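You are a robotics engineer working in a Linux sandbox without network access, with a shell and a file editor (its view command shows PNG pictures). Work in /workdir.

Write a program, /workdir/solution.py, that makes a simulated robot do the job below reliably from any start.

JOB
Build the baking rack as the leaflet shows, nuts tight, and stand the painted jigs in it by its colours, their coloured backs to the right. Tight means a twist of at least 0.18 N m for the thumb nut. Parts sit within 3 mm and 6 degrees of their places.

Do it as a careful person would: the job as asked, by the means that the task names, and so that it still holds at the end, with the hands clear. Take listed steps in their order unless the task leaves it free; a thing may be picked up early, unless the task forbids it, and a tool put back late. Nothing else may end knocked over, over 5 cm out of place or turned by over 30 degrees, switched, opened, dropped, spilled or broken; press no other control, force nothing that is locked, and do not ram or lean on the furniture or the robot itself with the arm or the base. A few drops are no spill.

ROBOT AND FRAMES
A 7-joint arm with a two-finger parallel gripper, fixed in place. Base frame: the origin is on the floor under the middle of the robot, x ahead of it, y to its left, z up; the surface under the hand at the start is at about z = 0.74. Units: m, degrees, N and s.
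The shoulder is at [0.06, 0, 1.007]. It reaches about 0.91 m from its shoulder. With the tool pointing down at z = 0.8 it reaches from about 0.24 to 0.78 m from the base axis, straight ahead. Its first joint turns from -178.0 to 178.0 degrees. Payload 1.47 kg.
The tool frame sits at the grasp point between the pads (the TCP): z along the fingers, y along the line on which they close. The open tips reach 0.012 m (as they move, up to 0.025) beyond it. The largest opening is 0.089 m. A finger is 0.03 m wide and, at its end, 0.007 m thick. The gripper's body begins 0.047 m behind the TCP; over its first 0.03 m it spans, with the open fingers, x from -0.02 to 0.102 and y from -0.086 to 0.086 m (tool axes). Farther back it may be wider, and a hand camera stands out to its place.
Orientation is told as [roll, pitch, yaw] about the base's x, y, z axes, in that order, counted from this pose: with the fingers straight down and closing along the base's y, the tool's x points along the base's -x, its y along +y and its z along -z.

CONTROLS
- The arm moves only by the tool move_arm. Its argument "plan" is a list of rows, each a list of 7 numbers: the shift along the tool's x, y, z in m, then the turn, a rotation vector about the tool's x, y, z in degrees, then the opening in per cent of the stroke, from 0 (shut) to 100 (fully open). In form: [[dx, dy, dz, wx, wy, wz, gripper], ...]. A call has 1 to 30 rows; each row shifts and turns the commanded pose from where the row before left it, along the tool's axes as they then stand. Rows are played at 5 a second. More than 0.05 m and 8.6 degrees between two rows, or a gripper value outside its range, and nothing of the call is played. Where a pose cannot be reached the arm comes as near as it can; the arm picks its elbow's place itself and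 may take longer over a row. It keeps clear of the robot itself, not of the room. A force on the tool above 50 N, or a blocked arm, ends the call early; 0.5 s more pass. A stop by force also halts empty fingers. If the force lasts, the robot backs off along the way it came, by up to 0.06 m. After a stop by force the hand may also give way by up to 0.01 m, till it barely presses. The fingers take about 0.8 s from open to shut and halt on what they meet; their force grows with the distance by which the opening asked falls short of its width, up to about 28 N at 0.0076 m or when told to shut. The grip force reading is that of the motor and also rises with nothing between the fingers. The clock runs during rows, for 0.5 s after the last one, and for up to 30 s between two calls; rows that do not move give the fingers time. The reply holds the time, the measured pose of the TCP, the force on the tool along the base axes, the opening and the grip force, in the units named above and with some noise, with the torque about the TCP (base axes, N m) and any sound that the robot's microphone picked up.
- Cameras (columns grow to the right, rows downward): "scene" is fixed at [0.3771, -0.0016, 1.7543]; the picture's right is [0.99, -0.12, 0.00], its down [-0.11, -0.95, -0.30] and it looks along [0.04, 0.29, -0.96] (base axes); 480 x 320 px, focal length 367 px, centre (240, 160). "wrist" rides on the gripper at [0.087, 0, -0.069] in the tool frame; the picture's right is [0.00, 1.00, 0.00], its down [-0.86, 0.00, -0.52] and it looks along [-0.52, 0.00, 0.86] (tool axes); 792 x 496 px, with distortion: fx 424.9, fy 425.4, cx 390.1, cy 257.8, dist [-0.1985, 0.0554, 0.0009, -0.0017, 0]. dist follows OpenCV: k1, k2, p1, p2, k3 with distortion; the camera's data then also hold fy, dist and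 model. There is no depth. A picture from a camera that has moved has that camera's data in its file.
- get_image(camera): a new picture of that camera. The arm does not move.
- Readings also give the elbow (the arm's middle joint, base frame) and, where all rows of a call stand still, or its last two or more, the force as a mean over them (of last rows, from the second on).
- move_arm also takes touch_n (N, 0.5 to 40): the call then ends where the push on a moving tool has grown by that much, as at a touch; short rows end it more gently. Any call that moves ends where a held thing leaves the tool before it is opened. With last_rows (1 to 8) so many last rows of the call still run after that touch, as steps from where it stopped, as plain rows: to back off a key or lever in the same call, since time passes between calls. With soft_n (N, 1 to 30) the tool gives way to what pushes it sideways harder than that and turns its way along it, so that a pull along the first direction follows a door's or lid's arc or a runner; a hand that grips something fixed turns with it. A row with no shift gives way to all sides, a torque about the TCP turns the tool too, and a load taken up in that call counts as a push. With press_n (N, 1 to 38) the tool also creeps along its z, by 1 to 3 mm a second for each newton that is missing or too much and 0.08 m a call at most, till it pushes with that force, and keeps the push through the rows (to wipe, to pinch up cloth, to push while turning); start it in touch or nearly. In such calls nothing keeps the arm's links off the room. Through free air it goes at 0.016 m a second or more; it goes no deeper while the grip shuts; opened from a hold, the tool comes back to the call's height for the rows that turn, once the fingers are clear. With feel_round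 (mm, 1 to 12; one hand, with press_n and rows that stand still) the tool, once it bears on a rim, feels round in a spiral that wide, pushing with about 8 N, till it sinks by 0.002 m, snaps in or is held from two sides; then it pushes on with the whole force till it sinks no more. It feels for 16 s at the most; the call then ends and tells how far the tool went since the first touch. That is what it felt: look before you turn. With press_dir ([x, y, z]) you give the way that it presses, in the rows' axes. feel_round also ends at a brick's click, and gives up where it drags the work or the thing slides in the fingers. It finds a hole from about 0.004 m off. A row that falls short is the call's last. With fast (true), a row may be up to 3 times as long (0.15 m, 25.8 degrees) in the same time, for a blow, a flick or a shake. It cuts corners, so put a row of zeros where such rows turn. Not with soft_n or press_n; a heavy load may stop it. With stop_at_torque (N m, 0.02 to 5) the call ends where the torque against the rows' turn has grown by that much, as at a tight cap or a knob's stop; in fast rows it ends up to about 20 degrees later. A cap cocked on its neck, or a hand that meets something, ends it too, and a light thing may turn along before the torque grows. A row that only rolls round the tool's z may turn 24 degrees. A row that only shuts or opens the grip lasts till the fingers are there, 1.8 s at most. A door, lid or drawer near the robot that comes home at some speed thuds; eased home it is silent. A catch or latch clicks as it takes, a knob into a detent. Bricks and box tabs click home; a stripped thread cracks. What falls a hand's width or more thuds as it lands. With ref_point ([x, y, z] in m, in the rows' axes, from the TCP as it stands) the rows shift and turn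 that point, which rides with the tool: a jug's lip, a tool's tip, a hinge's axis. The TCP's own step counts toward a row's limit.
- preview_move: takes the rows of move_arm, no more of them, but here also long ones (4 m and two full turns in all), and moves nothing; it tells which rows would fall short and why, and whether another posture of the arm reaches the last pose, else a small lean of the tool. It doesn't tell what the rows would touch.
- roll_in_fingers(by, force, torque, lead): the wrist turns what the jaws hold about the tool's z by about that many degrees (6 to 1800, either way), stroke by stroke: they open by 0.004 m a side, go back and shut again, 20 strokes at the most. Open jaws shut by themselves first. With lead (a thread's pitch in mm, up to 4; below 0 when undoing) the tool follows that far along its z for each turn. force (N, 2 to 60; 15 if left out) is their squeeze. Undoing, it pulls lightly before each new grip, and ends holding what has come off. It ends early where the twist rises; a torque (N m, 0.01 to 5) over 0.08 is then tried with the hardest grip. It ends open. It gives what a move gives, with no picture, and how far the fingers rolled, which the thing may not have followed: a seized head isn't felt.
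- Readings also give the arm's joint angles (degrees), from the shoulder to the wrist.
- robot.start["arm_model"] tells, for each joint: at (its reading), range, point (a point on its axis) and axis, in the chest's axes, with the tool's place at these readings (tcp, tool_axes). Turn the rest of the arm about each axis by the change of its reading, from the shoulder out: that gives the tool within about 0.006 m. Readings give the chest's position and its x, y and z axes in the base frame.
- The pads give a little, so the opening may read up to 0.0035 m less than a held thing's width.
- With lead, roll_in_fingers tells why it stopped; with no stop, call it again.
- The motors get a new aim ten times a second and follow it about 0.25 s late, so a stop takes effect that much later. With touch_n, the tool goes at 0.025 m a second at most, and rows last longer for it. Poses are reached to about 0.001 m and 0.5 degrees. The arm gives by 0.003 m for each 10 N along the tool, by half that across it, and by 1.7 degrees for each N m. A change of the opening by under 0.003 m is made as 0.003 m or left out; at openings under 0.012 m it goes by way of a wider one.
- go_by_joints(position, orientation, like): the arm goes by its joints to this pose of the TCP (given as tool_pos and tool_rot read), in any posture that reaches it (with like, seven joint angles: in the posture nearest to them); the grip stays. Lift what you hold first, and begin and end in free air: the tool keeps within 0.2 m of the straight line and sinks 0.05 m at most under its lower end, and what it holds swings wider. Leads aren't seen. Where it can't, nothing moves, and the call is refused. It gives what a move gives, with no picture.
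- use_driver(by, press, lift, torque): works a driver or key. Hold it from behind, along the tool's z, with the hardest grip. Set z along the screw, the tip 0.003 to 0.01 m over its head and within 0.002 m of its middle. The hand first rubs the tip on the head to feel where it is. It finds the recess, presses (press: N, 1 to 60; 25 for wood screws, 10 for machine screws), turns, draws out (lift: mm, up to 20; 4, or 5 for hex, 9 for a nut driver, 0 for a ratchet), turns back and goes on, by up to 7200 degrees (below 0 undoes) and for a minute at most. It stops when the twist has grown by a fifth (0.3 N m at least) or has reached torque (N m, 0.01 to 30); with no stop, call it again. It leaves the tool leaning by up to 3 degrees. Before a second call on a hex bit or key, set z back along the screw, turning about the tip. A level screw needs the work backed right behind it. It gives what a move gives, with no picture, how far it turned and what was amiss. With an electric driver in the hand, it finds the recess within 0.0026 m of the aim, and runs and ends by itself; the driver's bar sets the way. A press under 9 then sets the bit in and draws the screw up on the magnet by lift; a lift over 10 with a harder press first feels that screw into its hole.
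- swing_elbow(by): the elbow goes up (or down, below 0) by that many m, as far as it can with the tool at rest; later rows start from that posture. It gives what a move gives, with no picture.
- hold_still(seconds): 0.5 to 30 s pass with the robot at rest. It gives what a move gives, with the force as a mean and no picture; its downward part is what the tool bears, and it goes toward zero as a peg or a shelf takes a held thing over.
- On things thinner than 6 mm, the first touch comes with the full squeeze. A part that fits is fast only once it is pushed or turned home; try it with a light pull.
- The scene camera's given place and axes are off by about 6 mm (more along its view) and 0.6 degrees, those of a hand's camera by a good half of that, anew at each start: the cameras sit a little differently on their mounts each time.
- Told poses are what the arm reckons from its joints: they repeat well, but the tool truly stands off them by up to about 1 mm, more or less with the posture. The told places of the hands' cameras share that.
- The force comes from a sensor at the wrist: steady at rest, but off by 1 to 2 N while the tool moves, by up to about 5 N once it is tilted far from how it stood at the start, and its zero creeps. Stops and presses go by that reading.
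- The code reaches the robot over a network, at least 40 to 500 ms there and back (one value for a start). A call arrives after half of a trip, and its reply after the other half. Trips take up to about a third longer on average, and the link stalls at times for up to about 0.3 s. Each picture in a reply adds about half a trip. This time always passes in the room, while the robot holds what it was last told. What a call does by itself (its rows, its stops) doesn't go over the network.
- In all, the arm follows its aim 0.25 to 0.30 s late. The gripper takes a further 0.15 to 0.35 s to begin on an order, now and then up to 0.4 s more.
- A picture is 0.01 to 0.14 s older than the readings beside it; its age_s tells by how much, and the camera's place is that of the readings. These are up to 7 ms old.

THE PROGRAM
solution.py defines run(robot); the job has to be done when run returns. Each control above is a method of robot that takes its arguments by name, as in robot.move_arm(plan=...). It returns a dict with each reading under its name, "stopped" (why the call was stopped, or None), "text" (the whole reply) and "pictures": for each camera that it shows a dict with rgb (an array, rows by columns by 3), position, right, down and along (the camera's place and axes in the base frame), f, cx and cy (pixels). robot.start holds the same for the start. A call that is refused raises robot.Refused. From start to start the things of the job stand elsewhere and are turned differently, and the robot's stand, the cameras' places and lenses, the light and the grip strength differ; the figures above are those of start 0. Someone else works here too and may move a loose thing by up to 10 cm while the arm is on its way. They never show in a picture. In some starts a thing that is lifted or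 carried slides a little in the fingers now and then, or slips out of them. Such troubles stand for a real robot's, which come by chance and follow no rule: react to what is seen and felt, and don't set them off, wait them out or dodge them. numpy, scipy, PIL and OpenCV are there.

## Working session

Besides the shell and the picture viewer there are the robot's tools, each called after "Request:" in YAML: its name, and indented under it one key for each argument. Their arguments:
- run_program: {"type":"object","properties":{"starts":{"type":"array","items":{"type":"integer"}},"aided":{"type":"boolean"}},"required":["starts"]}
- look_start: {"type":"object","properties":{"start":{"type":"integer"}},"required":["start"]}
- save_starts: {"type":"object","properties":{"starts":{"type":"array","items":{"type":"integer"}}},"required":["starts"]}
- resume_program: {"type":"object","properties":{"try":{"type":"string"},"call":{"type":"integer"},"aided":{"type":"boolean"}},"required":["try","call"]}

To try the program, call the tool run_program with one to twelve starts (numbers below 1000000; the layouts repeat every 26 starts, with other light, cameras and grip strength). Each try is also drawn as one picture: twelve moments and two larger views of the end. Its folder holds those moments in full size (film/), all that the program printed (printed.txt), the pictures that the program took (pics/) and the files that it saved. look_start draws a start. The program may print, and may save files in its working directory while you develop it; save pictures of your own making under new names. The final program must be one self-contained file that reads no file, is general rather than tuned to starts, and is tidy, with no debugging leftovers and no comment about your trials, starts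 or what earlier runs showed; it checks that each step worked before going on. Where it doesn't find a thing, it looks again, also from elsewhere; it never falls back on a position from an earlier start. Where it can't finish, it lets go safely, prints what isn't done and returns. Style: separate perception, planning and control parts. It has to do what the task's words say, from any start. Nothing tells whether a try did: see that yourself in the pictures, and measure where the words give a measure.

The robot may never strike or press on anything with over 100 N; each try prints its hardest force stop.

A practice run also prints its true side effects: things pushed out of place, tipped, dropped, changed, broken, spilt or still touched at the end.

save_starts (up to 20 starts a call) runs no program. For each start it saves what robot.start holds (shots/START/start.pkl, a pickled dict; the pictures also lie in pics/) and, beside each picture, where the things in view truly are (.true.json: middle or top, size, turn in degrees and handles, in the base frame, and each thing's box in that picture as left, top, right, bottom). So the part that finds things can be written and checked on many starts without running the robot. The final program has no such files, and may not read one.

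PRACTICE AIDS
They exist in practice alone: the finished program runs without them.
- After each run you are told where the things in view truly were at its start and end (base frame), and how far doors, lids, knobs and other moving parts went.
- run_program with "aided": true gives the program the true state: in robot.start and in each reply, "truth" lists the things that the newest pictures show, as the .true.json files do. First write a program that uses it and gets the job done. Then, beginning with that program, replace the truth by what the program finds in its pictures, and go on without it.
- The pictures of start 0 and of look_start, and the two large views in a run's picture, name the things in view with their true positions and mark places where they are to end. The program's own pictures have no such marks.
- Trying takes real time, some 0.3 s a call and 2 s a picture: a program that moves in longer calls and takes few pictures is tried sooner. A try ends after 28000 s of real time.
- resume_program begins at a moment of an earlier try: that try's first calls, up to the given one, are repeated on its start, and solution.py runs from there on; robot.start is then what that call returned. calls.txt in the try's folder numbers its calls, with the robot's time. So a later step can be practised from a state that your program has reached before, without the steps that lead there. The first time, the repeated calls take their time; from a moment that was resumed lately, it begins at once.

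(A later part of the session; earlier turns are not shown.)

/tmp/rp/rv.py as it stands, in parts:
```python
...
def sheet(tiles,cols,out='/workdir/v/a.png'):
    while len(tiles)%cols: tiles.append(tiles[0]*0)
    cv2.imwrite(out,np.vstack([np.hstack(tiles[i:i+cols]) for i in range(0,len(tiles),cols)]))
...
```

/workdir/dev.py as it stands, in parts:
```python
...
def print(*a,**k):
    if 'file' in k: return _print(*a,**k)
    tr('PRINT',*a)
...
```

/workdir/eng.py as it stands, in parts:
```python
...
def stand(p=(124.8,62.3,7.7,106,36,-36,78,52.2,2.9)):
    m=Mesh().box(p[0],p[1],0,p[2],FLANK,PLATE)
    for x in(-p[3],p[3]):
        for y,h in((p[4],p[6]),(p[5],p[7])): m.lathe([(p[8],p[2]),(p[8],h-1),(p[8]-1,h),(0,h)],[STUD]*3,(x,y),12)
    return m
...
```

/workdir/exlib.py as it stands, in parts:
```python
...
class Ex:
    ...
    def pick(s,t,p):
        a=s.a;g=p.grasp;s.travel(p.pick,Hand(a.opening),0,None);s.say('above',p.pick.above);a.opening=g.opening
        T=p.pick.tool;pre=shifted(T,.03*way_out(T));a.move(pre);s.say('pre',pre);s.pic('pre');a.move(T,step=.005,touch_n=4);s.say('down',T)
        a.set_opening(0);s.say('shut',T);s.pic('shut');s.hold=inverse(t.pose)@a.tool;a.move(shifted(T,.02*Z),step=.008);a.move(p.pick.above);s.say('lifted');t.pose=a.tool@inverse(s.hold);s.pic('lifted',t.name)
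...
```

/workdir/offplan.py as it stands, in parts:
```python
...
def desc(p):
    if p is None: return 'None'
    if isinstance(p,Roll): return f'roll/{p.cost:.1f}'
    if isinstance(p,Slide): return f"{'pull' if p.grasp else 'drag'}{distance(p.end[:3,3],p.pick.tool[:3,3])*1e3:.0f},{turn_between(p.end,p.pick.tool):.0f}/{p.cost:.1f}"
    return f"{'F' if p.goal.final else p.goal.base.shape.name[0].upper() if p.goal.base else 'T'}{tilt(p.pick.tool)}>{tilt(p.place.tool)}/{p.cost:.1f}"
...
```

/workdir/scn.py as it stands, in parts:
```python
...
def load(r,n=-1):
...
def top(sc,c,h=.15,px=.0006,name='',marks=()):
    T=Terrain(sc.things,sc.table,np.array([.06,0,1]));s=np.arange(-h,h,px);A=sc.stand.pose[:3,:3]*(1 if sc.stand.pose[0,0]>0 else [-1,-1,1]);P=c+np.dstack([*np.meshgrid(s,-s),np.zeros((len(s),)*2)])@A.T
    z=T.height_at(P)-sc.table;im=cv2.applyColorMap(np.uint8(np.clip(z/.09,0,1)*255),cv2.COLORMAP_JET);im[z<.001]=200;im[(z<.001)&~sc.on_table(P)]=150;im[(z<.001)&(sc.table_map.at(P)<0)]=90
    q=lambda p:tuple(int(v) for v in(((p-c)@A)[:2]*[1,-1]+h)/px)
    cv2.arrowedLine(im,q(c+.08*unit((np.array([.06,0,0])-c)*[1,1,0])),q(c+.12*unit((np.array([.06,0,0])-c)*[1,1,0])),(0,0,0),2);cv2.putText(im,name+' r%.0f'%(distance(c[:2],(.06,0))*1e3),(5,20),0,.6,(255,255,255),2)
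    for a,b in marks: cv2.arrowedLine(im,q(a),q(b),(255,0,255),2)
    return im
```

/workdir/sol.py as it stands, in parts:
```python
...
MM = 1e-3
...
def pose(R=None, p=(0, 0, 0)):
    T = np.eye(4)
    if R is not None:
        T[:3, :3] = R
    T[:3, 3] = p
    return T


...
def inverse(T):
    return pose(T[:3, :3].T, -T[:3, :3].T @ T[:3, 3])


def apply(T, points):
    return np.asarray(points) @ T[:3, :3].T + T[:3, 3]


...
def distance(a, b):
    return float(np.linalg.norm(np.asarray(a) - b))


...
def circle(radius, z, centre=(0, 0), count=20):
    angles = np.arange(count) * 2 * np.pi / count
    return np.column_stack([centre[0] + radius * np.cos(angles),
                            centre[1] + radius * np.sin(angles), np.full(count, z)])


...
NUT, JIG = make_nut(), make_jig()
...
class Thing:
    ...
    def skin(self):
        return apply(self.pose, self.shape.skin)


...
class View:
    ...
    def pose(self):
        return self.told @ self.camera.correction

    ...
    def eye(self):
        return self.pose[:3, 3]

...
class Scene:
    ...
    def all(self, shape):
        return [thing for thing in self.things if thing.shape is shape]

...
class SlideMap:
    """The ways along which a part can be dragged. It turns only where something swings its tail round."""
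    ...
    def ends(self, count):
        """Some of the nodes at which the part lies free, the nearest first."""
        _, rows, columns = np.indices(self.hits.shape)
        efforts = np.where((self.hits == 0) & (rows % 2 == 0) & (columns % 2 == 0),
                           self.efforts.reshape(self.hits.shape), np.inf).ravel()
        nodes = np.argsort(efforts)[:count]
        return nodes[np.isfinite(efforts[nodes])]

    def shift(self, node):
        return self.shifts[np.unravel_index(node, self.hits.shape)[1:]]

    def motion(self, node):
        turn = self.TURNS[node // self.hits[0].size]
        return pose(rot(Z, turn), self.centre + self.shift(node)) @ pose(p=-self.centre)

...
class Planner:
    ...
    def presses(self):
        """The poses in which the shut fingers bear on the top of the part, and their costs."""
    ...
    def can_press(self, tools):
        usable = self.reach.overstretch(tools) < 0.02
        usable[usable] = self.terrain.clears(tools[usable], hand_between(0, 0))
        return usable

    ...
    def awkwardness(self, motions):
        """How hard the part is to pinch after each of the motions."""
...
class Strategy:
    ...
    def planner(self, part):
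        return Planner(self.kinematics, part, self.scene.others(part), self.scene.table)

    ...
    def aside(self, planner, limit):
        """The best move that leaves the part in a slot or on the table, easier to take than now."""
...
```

```bash
cd /workdir; cat train6.log; for s in 39 65 143 50 35 61 42 66 37 46; do echo "== $s"; grep -E "PLAN|PRESS|!!|DONE|JIGS|seat|grip" runs/027_start$s/trace.txt | sed -E 's/ pad\[.*//' | cut -c1-170 | grep -v JIGS; done
```

```text
129830
3506 0.16 0.5817 3.37
4652 0.31 0.5757 6.5
8365 0.47 0.5511 3.11
== 39
  79  49 PLAN bronze jig@[-231.8, 264.0, 6.1] up-0.05 q0.59 drag95/14.8
  79  49   PRESS at jig z 25 tilt 58 leg(jig) [2.4, -4.5, -95.0]
 151  52   PRESS got head [5.9, -4.0, -83.3] loop [4.2, -4.0, -83.5] q0.52 err [-0.8, 0.1, 4.6]
 151  54 DONE bronze jig@[-291.1, 204.4, 6.1] up-0.05 q0.52 T12>10/10.4 (('edges', 1), -105)
 151  56 PLAN pink jig@[-291.2, -217.1, 6.0] up-0.06 q0.68 drag50/1.8
 151  56   PRESS at jig z -28 tilt 1 leg(jig) [-46.9, -0.8, -17.3]
 191  60   PRESS got head [-45.2, -0.9, -16.9] loop [-45.3, -3.2, -16.9] q0.77 err [0.5, -0.5, 1.6]
 191  61 PLAN green jig@[-115.9, -108.3, 6.2] up-0.10 q0.76 drag50/1.7
 191  61   PRESS at jig z -30 tilt 30 leg(jig) [-40.2, 6.5, 29.0]
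 231  66   PRESS got head [-29.6, 4.7, 22.0] loop [-29.6, 0.7, 22.1] q0.76 err [1.1, -0.7, 2.2]
 231  67 PLAN green jig@[-151.6, -118.6, 6.0] up-0.04 q0.76 drag50/0.0
 231  67   PRESS at jig z -11 tilt 1 leg(jig) [-22.8, 0.9, 44.5]
 268  71   PRESS got head [-18.3, 1.0, 47.0] loop [-21.2, -0.5, 46.7] q0.77 err [1.4, -0.2, 1.4]
 268  72 PLAN pink jig@[-269.9, -174.3, 6.0] up-0.01 q0.72 drag50/0.6
 268  72   PRESS at jig z -28 tilt 1 leg(jig) [39.9, 2.3, -30.0]
 306  74   PRESS got head [35.5, 2.0, -27.9] loop [37.0, 2.7, -27.6] q0.77 err [0.7, 0.2, 1.5]
 306  75 PLAN green jig@[-183.8, -157.6, 5.9] up-0.02 q0.73 drag50/1.5
 306  75   PRESS at jig z -22 tilt 30 leg(jig) [-19.3, -1.3, -46.1]
 344  79   PRESS got head [-16.4, -1.1, -43.5] loop [-17.0, -2.5, -43.5] q0.67 err [1.5, -0.5, 1.1]
 344  81 PLAN pink jig@[-245.9, -213.0, 5.9] up-0.03 q0.74 drag50/1.2
 344  81   PRESS at jig z -31 tilt 15 leg(jig) [-49.9, 0.2, 3.5]
 382  84   PRESS got head [-0.8, -0.1, -6.7] loop [-40.1, 1.8, 2.5] q0.74 err [0.4, 0.1, 2.8]
 382  85 PLAN pink jig@[-238.8, -212.9, 6.0] up-0.06 q0.74 drag50/1.3
 382  85   PRESS at jig z -11 tilt 30 leg(jig) [-48.7, 0.7, 11.2]
 406  87   !! drag Trouble the fingers did not come to bear on the pink jig
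 422  90   PRESS got head [0.0, -0.1, 0.2] loop [-0.1, -3.0, 0.3] q0.74 err [0.3, 0.2, 1.4]
 422  91 PLAN green jig@[-188.0, -110.9, 5.9] up-0.01 q0.74 drag50/0.0
 422  91   PRESS at jig z -33 tilt 1 leg(jig) [43.6, 1.8, 24.5]
 459  95   PRESS got head [33.7, 1.5, 22.7] loop [39.3, 1.9, 23.9] q0.74 err [0.7, -0.6, 1.4]
 459  96 PLAN pink jig@[-239.7, -212.6, 5.9] up-0.01 q0.75 drag50/1.3
 459  96   PRESS at jig z -16 tilt 30 leg(jig) [-36.4, -1.5, 34.3]
== 65
  75  58 PLAN bronze jig@[-231.5, 263.9, 6.5] up-0.05 q0.60 drag95/14.8
  75  58   PRESS at jig z 25 tilt 58 leg(jig) [2.5, -4.8, -95.0]
 145  61   PRESS got head [5.0, -4.7, -93.6] loop [3.5, -9.6, -93.6] q0.72 err [-0.4, -0.6, -0.8]
 145  64 DONE bronze jig@[-295.7, 196.3, 6.4] up0.04 q0.72 T2>5/9.9 (('edges', -1), 90)
 145  66 PLAN blue jig@[-158.6, -183.7, 6.3] up-0.01 q0.76 drag50/1.1
 145  66   PRESS at jig z -11 tilt 1 leg(jig) [16.6, 1.0, 47.2]
 184  71   PRESS got head [28.9, 1.7, 40.6] loop [30.4, 1.9, 40.9] q0.76 err [-0.4, -0.1, 0.4]
 184  72 PLAN pink jig@[-291.1, -217.2, 6.2] up-0.02 q0.74 drag45/1.9
 184  72   PRESS at jig z -19 tilt 15 leg(jig) [-36.7, -1.7, -26.8]
 220  75   PRESS got head [-4.0, -0.5, -27.9] loop [-33.7, 0.6, -24.2] q0.76 err [0.3, -0.7, 1.3]
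 220  76 PLAN green jig@[-117.7, -108.8, 6.5] up-0.10 q0.70 drag50/2.5
 220  76   PRESS at jig z -23 tilt 1 leg(jig) [-49.7, 4.8, 2.9]
 254  82   PRESS got head [-40.6, 3.7, 2.2] loop [-47.2, 0.7, 1.6] q0.77 err [0.4, -0.3, 1.3]
 254  83 PLAN pink jig@[-262.3, -216.7, 6.2] up-0.04 q0.78 drag50/1.3
 254  83   PRESS at jig z -10 tilt 30 leg(jig) [-49.4, 0.6, 7.8]
 277  85   !! drag Trouble the fingers did not come to bear on the pink jig
 292  89   PRESS got head [-0.1, 0.2, 0.2] loop [0.6, -0.7, 0.3] q0.76 err [-0.2, -1.1, 0.7]
 292  89 PLAN green jig@[-155.6, -96.7, 6.6] up-0.00 q0.80 drag32/4.4
 292  89   PRESS at jig z -26 tilt 1 leg(jig) [-3.3, -0.3, -31.6]
 328  95   PRESS got head [-5.1, -0.5, -30.5] loop [-5.7, 5.2, -30.3] q0.77 err [0.3, -0.9, 0.8]
 328  95 PLAN blue jig@[-185.5, -141.5, 6.2] up-0.00 q0.81 drag50/2.2
 328  95   PRESS at jig z -27 tilt 1 leg(jig) [-38.4, -1.9, -32.0]
 363  98   PRESS got head [-32.6, -1.2, -29.7] loop [-35.7, -2.4, -30.1] q0.79 err [-0.1, -0.8, -0.2]
 363  99 PLAN pink jig@[-263.2, -216.1, 6.1] up-0.02 q0.75 drag50/1.2
 363  99   PRESS at jig z -12 tilt 30 leg(jig) [34.5, -0.1, -36.2]
 400 103   PRESS got head [32.8, -0.1, -33.2] loop [37.2, -0.4, -32.3] q0.80 err [0.1, -1.6, 0.3]
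 400 103 PLAN pink jig@[-144.7, 57.5, 7.5] up0.12 q0.66 drag30/5.3
 400 103   PRESS at jig z -26 tilt 1 leg(jig) [-23.5, 7.1, 17.2]
 433 106   PRESS got head [-23.1, 6.4, 16.1] loop [-23.8, 6.0, 16.0] q0.69 err [-0.2, -0.9, -0.7]
 433 108 PLAN pink jig@[-218.3, -231.7, 6.1] up-0.01 q0.80 drag50/1.5
 433 108   PRESS at jig z -4 tilt 1 leg(jig) [-50.0, -0.1, 1.9]
 467 111   PRESS got head [-47.7, 0.3, 3.1] loop [-48.5, -0.2, 2.9] q0.79 err [0.1, -0.6, 0.4]
 467 113 PLAN pink jig@[-239.2, -188.2, 6.4] up-0.01 q0.79 drag50/0.4
 467 113   PRESS at jig z -9 tilt 1 leg(jig) [32.5, 1.3, 37.9]
== 143
  79  50 PLAN bronze jig@[-231.3, 263.3, 6.4] up0.01 q0.72 drag90/14.5
  79  50   PRESS at jig z 27 tilt 58 leg(jig) [6.3, 1.6, -89.8]
 152  52   PRESS got head [8.5, 1.6, -85.3] loop [8.0, 2.1, -85.4] q0.71 err [-2.2, 0.4, 1.1]
 152  54 DONE bronze jig@[-293.1, 204.8, 6.3] up0.01 q0.71 T16>10/11.0 (('edges', 1), -105)
 152  55 PLAN blue jig@[-159.0, -184.1, 6.4] up-0.05 q0.77 drag50/1.9
 152  55   PRESS at jig z -36 tilt 1 leg(jig) [26.9, 2.1, 42.1]
 193  61   PRESS got head [19.5, 2.0, 39.2] loop [28.2, 2.4, 41.4] q0.69 err [-1.3, 0.5, 3.0]
 193  62 PLAN pink jig@[-290.5, -217.0, 6.3] up-0.01 q0.80 drag50/1.5
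 193  62   PRESS at jig z -15 tilt 30 leg(jig) [-6.4, -0.6, -49.6]
 235  68   PRESS got head [-5.1, -0.5, -43.8] loop [-3.6, -1.6, -43.5] q0.76 err [-1.1, -1.2, 1.3]
 235  70 PLAN green jig@[-114.9, -107.4, 6.7] up-0.11 q0.54 drag50/1.2
 235  70   PRESS at jig z -1 tilt 30 leg(jig) [47.7, -6.4, -13.6]
 258  71   !! drag Trouble the fingers did not come to bear on the green jig
 271  74   PRESS got head [0.5, 0.1, 1.3] loop [1.0, -0.2, 1.4] q0.70 err [-1.0, -0.1, 2.7]
 271  75 PLAN pink jig@[-246.9, -217.0, 6.4] up-0.02 q0.71 drag50/1.5
 271  75   PRESS at jig z -40 tilt 30 leg(jig) [6.2, -1.1, -49.6]
 311  79   PRESS got head [4.4, -0.7, -42.3] loop [3.5, 0.7, -42.4] q0.83 err [-1.3, 0.2, 2.9]
 311  80 PLAN blue jig@[-176.2, -144.4, 6.6] up-0.00 q0.83 drag50/0.5
 311  80   PRESS at jig z -12 tilt 1 leg(jig) [-5.8, -0.2, 49.7]
 347  83   PRESS got head [-0.1, 0.0, 52.7] loop [-6.1, -0.9, 52.1] q0.78 err [-1.3, -0.4, 1.2]
 347  84 PLAN blue jig@[-165.6, -93.1, 6.6] up0.00 q0.78 drag50/0.0
 347  84   PRESS at jig z -28 tilt 1 leg(jig) [-34.1, -2.9, -36.5]
 385  88   PRESS got head [-21.0, -1.7, -30.9] loop [-31.2, 1.2, -31.5] q0.69 err [-1.1, 0.0, 2.9]
 385  89 PLAN pink jig@[-205.4, -226.4, 6.6] up-0.02 q0.80 drag50/1.5
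 385  89   PRESS at jig z -14 tilt 30 leg(jig) [5.4, -0.8, -49.7]
 424  93   PRESS got head [6.0, -0.9, -44.7] loop [7.0, -1.2, -44.5] q0.82 err [-1.1, -0.1, 1.8]
 424  94 PLAN green jig@[-115.2, -109.2, 6.8] up-0.10 q0.69 drag50/1.1
 424  94   PRESS at jig z -21 tilt 30 leg(jig) [41.7, -6.8, -26.8]
 460  98   PRESS got head [18.1, -4.6, -29.9] loop [36.1, -3.2, -23.5] q0.64 err [-0.7, -0.0, 2.8]
 460  99 PLAN pink jig@[-161.9, -237.9, 6.6] up-0.04 q0.82 drag50/1.7
 460  99   PRESS at jig z -12 tilt 1 leg(jig) [-21.3, 2.0, 45.2]
== 50
  70  50 PLAN bronze jig@[-285.7, 86.8, 6.2] up0.01 q0.75 drag59/15.8
  70  50   PRESS at jig z 16 tilt 30 leg(jig) [38.5, 1.7, 44.0]
 133  56   PRESS got head [59.1, 4.3, 40.9] loop [66.5, 0.4, 42.8] q0.48 err [1.8, -1.1, 0.2]
 133  59 PLAN bronze jig@[-229.7, 132.3, 7.5] up0.12 q0.48 drag27/16.2
 133  59   PRESS at jig z -2 tilt 45 leg(jig) [-26.8, 3.0, 0.5]
 176  63   PRESS got head [-11.7, 1.9, 6.4] loop [-43.6, 2.9, 11.1] q0.70 err [1.5, -0.8, 0.5]
 176  67 PLAN bronze jig@[-229.0, 119.0, 8.8] up0.14 q0.70 drag18/17.5
 176  67   PRESS at jig z 4 tilt 30 leg(jig) [-16.6, 0.4, -6.9]
 216  70   PRESS got head [-13.4, -2.2, -6.2] loop [-15.5, 3.3, -6.2] q0.63 err [2.3, -0.3, 0.3]
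 216  71 PLAN bronze jig@[-231.7, 104.6, 6.2] up0.03 q0.63 drag16/16.0
 216  71   PRESS at jig z 18 tilt 30 leg(jig) [13.6, 1.2, -8.3]
 251  74   PRESS got head [16.3, 1.7, -9.6] loop [17.6, 1.0, -9.3] q0.72 err [1.1, -0.9, 0.2]
 251  76 PLAN bronze jig@[-245.0, 118.4, 6.5] up0.03 q0.72 drag16/17.2
 251  76   PRESS at jig z 18 tilt 30 leg(jig) [-13.2, -2.3, 8.7]
 288  81   PRESS got head [-13.2, -2.6, 6.2] loop [-12.1, -0.9, 6.4] q0.50 err [1.4, -0.1, 0.6]
 288  83 PLAN bronze jig@[-236.2, 106.4, 6.2] up0.02 q0.50 drag40/17.9
 288  83   PRESS at jig z 27 tilt 30 leg(jig) [-26.6, -0.7, -30.2]
 322  86   PRESS got head [-28.4, -0.3, -30.5] loop [-27.2, -0.2, -30.3] q0.68 err [1.6, -0.0, 1.1]
 322  87 PLAN pink jig@[-224.7, 74.5, 6.4] up0.00 q0.68 drag78/16.3
 322  87   PRESS at jig z 23 tilt 15 leg(jig) [2.9, 0.4, -78.0]
 354  92   PRESS got head [9.5, 0.9, -70.1] loop [2.7, 6.1, -70.5] q0.47 err [2.4, -1.7, 0.6]
 354  94 PLAN pink jig@[-155.1, 61.1, 6.4] up-0.09 q0.47 drag16/14.6
 354  94   PRESS at jig z 14 tilt 15 leg(jig) [-10.5, -0.8, -12.0]
 386  97   PRESS got head [-6.3, -0.5, -8.4] loop [-8.9, 0.9, -8.7] q0.71 err [1.7, -0.7, 1.4]
 386  99 PLAN pink jig@[-147.3, 67.9, 6.4] up-0.09 q0.71 drag20/15.0
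 386  99   PRESS at jig z 20 tilt 15 leg(jig) [-15.1, 4.3, 12.4]
 415 102   PRESS got head [-15.2, 3.8, 10.1] loop [-16.6, -0.0, 10.1] q0.68 err [0.8, -1.1, 2.2]
 415 104 PLAN pink jig@[-159.0, 82.2, 6.1] up-0.04 q0.68 drag16/16.7
 415 104   PRESS at jig z 22 tilt 30 leg(jig) [-2.0, 0.7, 15.9]
 446 107   PRESS got head [-3.0, 0.5, 13.1] loop [-2.3, -0.4, 13.3] q0.70 err [1.0, -0.9, 1.7]
 446 108 PLAN pink jig@[-172.2, 83.6, 6.0] up-0.03 q0.70 drag16/17.3
 446 108   PRESS at jig z 33 tilt 30 leg(jig) [1.9, -0.4, -15.9]
 481 111   PRESS got head [4.0, -0.4, -16.6] loop [5.0, -0.6, -16.4] q0.67 err [1.2, -0.7, 1.6]
 481 113 PLAN pink jig@[-155.4, 81.5, 6.0] up-0.02 q0.67 drag16/18.0
 481 113   PRESS at jig z 21 tilt 30 leg(jig) [-1.6, 0.3, 15.9]
== 35
  88  48 PLAN bronze jig@[-273.9, -99.6, 6.0] up0.02 q0.72 drag50/0.9
  88  48   PRESS at jig z -5 tilt 1 leg(jig) [20.0, 2.3, -45.8]
 155  54   PRESS got head [25.1, 2.7, -42.9] loop [21.6, 2.4, -43.3] q0.81 err [-0.4, -0.5, 0.6]
 155  55 PLAN bronze jig@[-289.4, -147.0, 6.1] up0.01 q0.81 drag50/0.2
 155  55   PRESS at jig z -37 tilt 1 leg(jig) [-15.5, -2.4, 47.5]
 194  61   PRESS got head [-14.6, -2.3, 43.2] loop [-14.3, -1.7, 43.3] q0.81 err [-0.7, -0.7, 0.8]
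 194  62 PLAN pink jig@[-203.9, -191.6, 6.5] up0.02 q0.77 drag50/1.7
 194  62   PRESS at jig z 2 tilt 30 leg(jig) [-16.2, -2.6, 47.2]
 237  66   PRESS got head [-13.8, -2.7, 47.2] loop [-13.7, -1.6, 47.2] q0.78 err [-0.2, 0.4, 1.0]
 237  67 PLAN green jig@[-189.3, -31.0, 41.1] up0.21 q0.44 drag50/2.8
 237  67   PRESS at jig z 21 tilt 1 leg(jig) [10.9, 48.4, 6.6]
 272  71   PRESS got head [6.6, 9.1, -0.3] loop [-18.0, -2.9, 3.0] q0.35 err [-0.3, 0.5, 4.9]
 272  71 PLAN bronze jig@[-287.1, -100.8, 6.0] up0.01 q0.70 drag50/0.1
 272  71   PRESS at jig z -11 tilt 1 leg(jig) [-14.8, -1.5, 47.8]
 308  76   PRESS got head [-4.2, -0.7, 50.6] loop [-11.0, 2.8, 50.1] q0.66 err [-0.7, -0.2, 2.7]
 308  76 PLAN green jig@[-186.9, -41.3, 36.6] up0.06 q0.48 drag50/1.6
 308  76   PRESS at jig z 39 tilt 30 leg(jig) [13.5, -3.9, -48.0]
 347  81   PRESS got head [-7.5, 28.3, -47.7] loop [13.7, 14.0, -36.9] q0.56 err [0.4, 0.1, 3.1]
 347  83 PLAN pink jig@[-156.5, -205.8, 6.4] up0.01 q0.68 drag50/1.8
 347  83   PRESS at jig z -20 tilt 30 leg(jig) [-34.9, -7.7, 35.0]
 373  84   !! drag Trouble the fingers did not come to bear on the pink jig
 387  88   PRESS got head [0.1, 0.0, -0.0] loop [-0.2, -0.0, -0.1] q0.73 err [-0.1, 0.3, 0.6]
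 387  90 PLAN pink jig@[-156.6, -205.7, 6.4] up0.01 q0.73 drag50/0.0
 387  90   PRESS at jig z -28 tilt 1 leg(jig) [-13.2, -1.7, -48.2]
 429  93   PRESS got head [-8.9, -1.5, -35.4] loop [-10.3, 3.3, -35.4] q0.66 err [0.3, 0.7, 2.6]
 429  94 PLAN pink jig@[-192.1, -214.6, 6.0] up-0.05 q0.66 drag50/1.2
 429  94   PRESS at jig z 8 tilt 30 leg(jig) [25.9, -2.2, -42.7]
 468 100   PRESS got head [24.9, -2.0, -39.1] loop [27.2, -6.5, -38.5] q0.74 err [0.4, 0.4, 0.5]
== 61
  76  46 PLAN blue jig@[-202.6, -11.1, 67.0] up0.99 q0.34 H3>3/1.8 (('flanks', -1), 0)
 124  48   grip w12.5 f29
 145  50   seat True [0.0, 0.1, 1.3] [-0.5, -0.3, 0.5]
 156  54 PLAN green jig@[-188.9, -31.9, 41.6] up0.22 q0.55 H9>72/4.2 (('flanks', -1), 75)
 177  56   grip w12.5 f28
 237  59   seat False [-4.8, -4.8, 25.6] [-0.3, 0.7, -0.8]
 253  60     lower short 3.6 [-0.8, -0.3, -0.6] seat
 253  60   seat True [0.2, 0.0, 2.6] [-0.8, -0.3, -0.6]
 267  64   !! transfer Stale 
 276  67 PLAN blue jig@[-202.8, -152.8, 67.9] up0.99 q0.43 H1>3/1.6 (('flanks', -1), 0)
 295  68   grip w12.5 f28
 314  69   seat True [-0.4, -0.0, 2.1] [-0.4, -0.2, 0.8]
 325  72 PLAN blue jig@[-204.0, -152.5, 66.3] up0.99 q0.33 H1>3/1.6 (('flanks', -1), 0)
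 345  73   grip w12.5 f28
 370  75   seat True [-0.8, -1.6, 1.2] [0.7, 1.1, 0.9]
 381  78 PLAN blue jig@[-204.0, -152.6, 66.2] up0.99 q0.33 H1>3/1.6 (('flanks', -1), 0)
 387  78   !! approach Stale 
 393  81 PLAN green jig@[-89.8, -147.7, 6.4] up0.01 q0.63 drag50/1.8
 393  81   PRESS at jig z -12 tilt 1 leg(jig) [3.4, 0.5, 49.9]
 425  84   PRESS got head [4.8, -0.1, 52.2] loop [5.3, 1.3, 52.3] q0.84 err [-1.5, 0.6, 0.5]
 425  84 PLAN bronze jig@[-273.5, -100.0, 6.5] up-0.01 q0.58 drag50/0.8
 425  84   PRESS at jig z -19 tilt 1 leg(jig) [18.1, 0.6, -46.6]
 458  89   PRESS got head [16.5, 0.6, -44.5] loop [15.8, 1.3, -44.6] q0.73 err [-1.9, -0.0, 1.1]
 458  90 PLAN pink jig@[-203.7, -192.0, 7.0] up-0.01 q0.60 drag50/2.5
 458  90   PRESS at jig z -11 tilt 1 leg(jig) [-19.0, -0.9, 46.2]
== 42
  70  53 PLAN blue jig@[-210.2, -19.5, 36.1] up-0.05 q0.45 T12>10/8.9 (('edges', 1), -105)
 117  55   grip w20.9 f28
 136  58     lower short 1.1 [-0.1, 0.5, 0.4] seat
 136  58   seat True [0.3, 0.7, -0.2] [-0.1, 0.5, 0.4]
 148  60 PLAN blue jig@[101.0, -184.8, 5.8] up-0.02 q0.77 H32>59/6.2 (('edges', -1), 60)
 165  63     lower short 0.9 [0.5, -0.1, -0.5] grip
 167  63   grip w20.9 f28
 191  66   seat True [-0.2, 0.2, 1.7] [0.9, 1.7, -1.0]
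 204  69 PLAN bronze jig@[-137.5, -111.4, 5.9] up0.04 q0.72 drag50/0.5
 204  69   PRESS at jig z -34 tilt 1 leg(jig) [21.8, -0.4, -45.0]
 237  74   PRESS got head [18.0, -0.6, -41.9] loop [18.5, 0.1, -41.8] q0.65 err [-5.7, -70.4, -40.2]
 237  74 PLAN bronze jig@[-136.0, -156.8, 6.0] up0.05 q0.65 drag50/0.3
 237  74   PRESS at jig z -37 tilt 1 leg(jig) [-23.1, 1.3, 44.3]
 272  79   PRESS got head [-21.6, 1.3, 43.6] loop [-22.0, 1.3, 43.5] q0.66 err [25.2, -32.7, -40.2]
 272  80 PLAN bronze jig@[-141.2, -107.7, 6.0] up0.05 q0.66 drag50/0.7
 272  80   PRESS at jig z -27 tilt 1 leg(jig) [15.2, -1.7, -47.6]
 306  85   PRESS got head [13.1, -1.6, -43.3] loop [12.8, -1.6, -43.4] q0.72 err [-9.3, -62.0, -40.2]
 306  85 PLAN bronze jig@[-143.5, -153.7, 6.0] up0.05 q0.72 drag50/1.0
 306  85   PRESS at jig z -10 tilt 1 leg(jig) [11.1, 2.6, 48.7]
 340  89   PRESS got head [14.2, 2.8, 52.0] loop [10.1, 2.3, 51.5] q0.71 err [43.1, -52.9, -40.0]
== 66
  64  49 PLAN pink jig@[-140.2, 78.0, 6.5] up-0.06 q0.64 drag50/1.2
  64  49   PRESS at jig z -30 tilt 1 leg(jig) [9.3, 2.8, 49.0]
 127  53   PRESS got head [10.8, 2.7, 48.7] loop [10.3, 0.2, 48.6] q0.83 err [-0.0, 0.4, 1.2]
 127  53 PLAN pink jig@[-91.8, 88.3, 6.3] up-0.02 q0.83 drag50/3.0
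 127  53   PRESS at jig z -35 tilt 1 leg(jig) [-4.3, 0.7, 49.8]
 158  57   PRESS got head [-2.8, 0.7, 47.1] loop [-3.5, 0.9, 47.0] q0.82 err [0.2, -0.0, 1.3]
 158  58 PLAN pink jig@[-44.3, 86.2, 6.3] up-0.02 q0.82 drag50/1.6
 158  58   PRESS at jig z -25 tilt 30 leg(jig) [-3.2, 0.9, 49.9]
 182  59   !! drag Trouble the fingers did not come to bear on the pink jig
 197  62   PRESS got head [0.2, 0.0, 0.4] loop [1.2, 0.1, 0.6] q0.79 err [-0.0, 0.1, 1.4]
 197  63 PLAN bronze jig@[-264.3, 68.7, 6.6] up0.02 q0.45 drag50/0.0
 197  63   PRESS at jig z -3 tilt 1 leg(jig) [-49.0, -0.5, -9.8]
 232  68   PRESS got head [-38.0, -0.7, -4.5] loop [-39.2, 3.3, -4.6] q0.68 err [0.5, -0.2, 2.3]
== 37
  61  49 PLAN bronze jig@[-291.4, 25.7, 6.3] up-0.06 q0.60 drag50/2.0
  61  49   PRESS at jig z -13 tilt 1 leg(jig) [-12.7, 2.7, 48.3]
 123  53   PRESS got head [-8.1, 2.7, 50.1] loop [-12.3, -1.4, 49.7] q0.82 err [-0.2, 0.5, -0.5]
 123  55 PLAN bronze jig@[-282.5, 75.8, 6.2] up0.01 q0.82 drag50/0.0
 123  55   PRESS at jig z -28 tilt 1 leg(jig) [17.9, 1.6, -46.6]
 157  61   PRESS got head [18.2, 1.5, -43.4] loop [18.1, 2.6, -43.4] q0.73 err [-1.1, 1.0, -0.1]
 157  62 PLAN bronze jig@[-298.6, 31.3, 6.2] up-0.00 q0.73 drag50/1.6
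 157  62   PRESS at jig z -5 tilt 30 leg(jig) [-12.9, -0.2, 48.3]
 178  64   !! drag Trouble the fingers did not come to bear on the bronze jig
 191  67   PRESS got head [-0.0, 0.5, 0.4] loop [-0.2, 0.8, 0.3] q0.62 err [-0.8, 0.2, 0.6]
 191  68 PLAN bronze jig@[-298.3, 31.5, 6.7] up-0.01 q0.62 drag50/1.7
 191  68   PRESS at jig z -1 tilt 30 leg(jig) [-15.7, -0.1, 47.5]
 211  69   !! drag Trouble the fingers did not come to bear on the bronze jig
 224  74   PRESS got head [0.7, -0.4, 0.7] loop [2.5, -1.5, 1.1] q0.69 err [-0.4, 0.8, -0.4]
 224  75 PLAN pink jig@[-169.7, 57.4, 6.3] up-0.01 q0.75 drag50/3.1
 224  75   PRESS at jig z -40 tilt 15 leg(jig) [22.0, 0.0, -44.9]
 257  77   PRESS got head [20.5, -0.1, -43.0] loop [21.9, 0.0, -42.8] q0.80 err [-0.3, 0.9, 0.2]
== 46
  77  50 PLAN bronze jig@[-226.0, -35.9, 36.9] up-0.05 q0.30 drag35/10.2
  77  50   PRESS at jig z 16 tilt 1 leg(jig) [31.9, -0.7, -15.2]
 136  57   PRESS got head [25.5, -32.5, -41.4] loop [-29.1, -31.5, -15.4] q0.57 err [-0.8, -0.6, 0.8]
 136  58 PLAN bronze jig@[-246.5, -85.5, 67.7] up0.99 q0.57 H1>3/1.6 (('flanks', 1), 0)
 159  60   grip w12.4 f28
 180  62   seat True [-0.1, 0.7, 1.2] [0.2, 0.6, 0.4]
 192  67 PLAN bronze jig@[-246.3, -85.6, 68.1] up1.00 q0.40 H2>3/1.7 (('flanks', 1), 0)
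 214  69   grip w12.4 f28
 234  71   seat True [0.5, 0.1, 1.9] [-0.4, -0.5, 2.7]
 246  74 PLAN bronze jig@[-246.2, -85.9, 67.2] up0.99 q0.45 H1>3/1.6 (('flanks', 1), 0)
 266  76   grip w12.4 f27
 286  78   seat True [0.0, 0.6, 0.1] [0.0, 0.6, -0.6]
 298  81 PLAN bronze jig@[-246.4, -85.9, 67.4] up0.99 q0.41 H2>3/1.7 (('flanks', 1), 0)
 319  83   grip w12.4 f28
 340  86   seat True [-0.0, 0.3, 1.2] [-0.6, 0.0, 2.7]
 351  93 PLAN bronze jig@[-239.5, 215.4, 6.4] up-0.05 q0.63 drag58/13.3
 351  93   PRESS at jig z 26 tilt 45 leg(jig) [10.6, -2.9, -57.3]
 390  95   PRESS got head [11.6, -2.9, -54.3] loop [11.4, -6.0, -54.2] q0.65 err [-0.6, -0.2, -0.7]
 390  98 PLAN bronze jig@[-258.8, 163.0, 6.2] up0.00 q0.65 drag36/13.0
 390  98   PRESS at jig z 36 tilt 30 leg(jig) [-9.1, -0.3, -34.9]
 427 100   PRESS got head [-7.2, -0.2, -34.4] loop [-6.7, 0.0, -34.3] q0.77 err [-0.7, -0.3, -0.6]
 427 105 DONE bronze jig@[-255.7, 127.6, 6.2] up-0.00 q0.77 T15>10/10.5 (('edges', -1), 105)
 427 108 PLAN bronze jig@[-255.7, 127.6, 6.2] up-0.00 q0.77 drag50/1.4
 427 108   PRESS at jig z -25 tilt 30 leg(jig) [-19.5, -0.7, 46.0]
 468 110   PRESS got head [-15.8, -0.3, 46.2] loop [-17.0, -0.6, 46.1] q0.69 err [-1.2, -0.2, -0.5]
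 468 111 PLAN bronze jig@[-233.6, 172.0, 6.4] up-0.00 q0.69 drag50/1.3
 468 111   PRESS at jig z 10 tilt 30 leg(jig) [25.8, 1.6, -42.8]
```

```bash
cd /workdir && cat > dd2.py <<'EOF'
from scn import *
import sol
def diag(r,n,near):
    R,sc,st=load(r,n);p=min(sc.all(JIG),key=lambda t:distance(apply(inverse(sc.stand.pose),t.centre)[:2],np.array(near)*MM))
    P=st.planner(p);pr,c,_,e=P.presses(sc.on_table);u=P.can_press(pr);c0=apply(sc.stand.pose,(-.22,.03,0));im=top(sc,c0,.19,name=f'{r} {n}')
    sm=np.vstack([pr[u][::u.sum()//12+1],pr[c<2.5][::7]]);sl=SlideMap(p,P.terrain,sc.on_table,functools.partial(P.workable,sm));ends=sl.ends(1500)
    here,*there=P.awkwardness(np.array([np.eye(4),*map(sl.motion,ends)]));tot=there+sl.efforts[ends]
    A=sc.stand.pose[:3,:3]*(1 if sc.stand.pose[0,0]>0 else [-1,-1,1]);q=lambda s:tuple(((((s+p.centre-c0)@A)[:2]*[1,-1]+.19)/.0006).astype(int).tolist())
    for nd,a in sorted(zip(ends,there),key=lambda x:-x[1]): cv2.circle(im,q(sl.shift(nd)),3,(0,int(255*max(0,1-a/10)),int(255*min(1,a/10))),-1)
    nd=ends[tot.argmin()];way=[nd]
    while way[-1]!=sl.start: way.append(sl.before[way[-1]])
    for w in way[::4]:
        for s in apply(sl.motion(w),p.skin[::25]): cv2.circle(im,q(s-p.centre),1,(0,0,0),-1)
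    m=st.aside(P,99);print(r,n,'here %.1f best %.1f'%(here,tot.min()),OP.desc(m))
    if isinstance(m,Slide): t=apply(m.pick.tool,.025*Z)-p.centre;cv2.arrowedLine(im,q(t),q(t+(m.end-m.pick.tool)[:3,3]),(255,0,255),2)
    return im
if __name__=='__main__': sheet([diag(a.split(':')[0],int(a.split(':')[1]),eval(a.split(':')[2])) for a in sys.argv[1:]],2)
EOF
grep -A6 "PLAN.*pink jig@\[-233.5" runs/026_start780024/trace.txt | grep see;grep -B3 "PLAN.*pink jig@\[-270" runs/026_start780024/trace.txt; grep -B2 "PLAN.*pink jig@\[-224" runs/027_start50/trace.txt;  grep -B2 "PLAN.*pink jig@\[-159" runs/027_start50/trace.txt; grep -B2 "PLAN.*pink jig@\[-233.5" runs/026_start780024/trace.txt
```

```text
2210 219     see [182] stand q0.68
2217 220     see [183] stand q0.85
2238 222     see [184, 185] stand q0.56 ~pink jig[-1.8, -2.2, 1.3]q0.53
2247 226     see [186] stand q0.70
2217 220     see [183] stand q0.85
2224 220     lower short 5.3 [0.2, 0.4, 1.6] drag
2238 222     see [184, 185] stand q0.56 ~pink jig[-1.8, -2.2, 1.3]q0.53
2238 226 PLAN 1 front jig 3 :: pink jig@[-270.7, 75.8, 6.7] up0.01 q0.53 drag92/15.7
 322  86     see [40, 41] stand q0.66 ~bronze jig[-1.8, -1.6, 0.5]q0.68
 322  86   PRESS got head [-28.4, -0.3, -30.5] loop [-27.2, -0.2, -30.3] q0.68 err [1.6, -0.0, 1.1]
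 322  87 PLAN pink jig@[-224.7, 74.5, 6.4] up0.00 q0.68 drag78/16.3
 415 102     see [52, 53] stand q0.80 ~pink jig[1.2, -0.9, -0.4]q0.68
 415 102   PRESS got head [-15.2, 3.8, 10.1] loop [-16.6, -0.0, 10.1] q0.68 err [0.8, -1.1, 2.2]
 415 104 PLAN pink jig@[-159.0, 82.2, 6.1] up-0.04 q0.68 drag16/16.7
2201 214     see [180, 181] stand q0.40
2201 214   result [56.8, -36.1, 78.7] q0.37 misfit 0.29
2201 219 PLAN 1 front jig 3 :: pink jig@[-233.5, 92.0, 5.5] up-0.00 q0.16 drag40/14.3
```

```bash
cd /workdir && python dd2.py 26_780024:181:-233,92 26_780024:185:-270,75 27_50:41:-224,74 27_50:53:-159,82
```

```text
26_780024 181 here 17.4 best 6.0 drag40,0/14.3
26_780024 185 here 17.3 best 5.1 drag43,0/15.2
27_50 41 here 17.4 best 7.5 drag78,0/16.3
27_50 53 here 12.8 best 6.2 drag16,0/15.2
```

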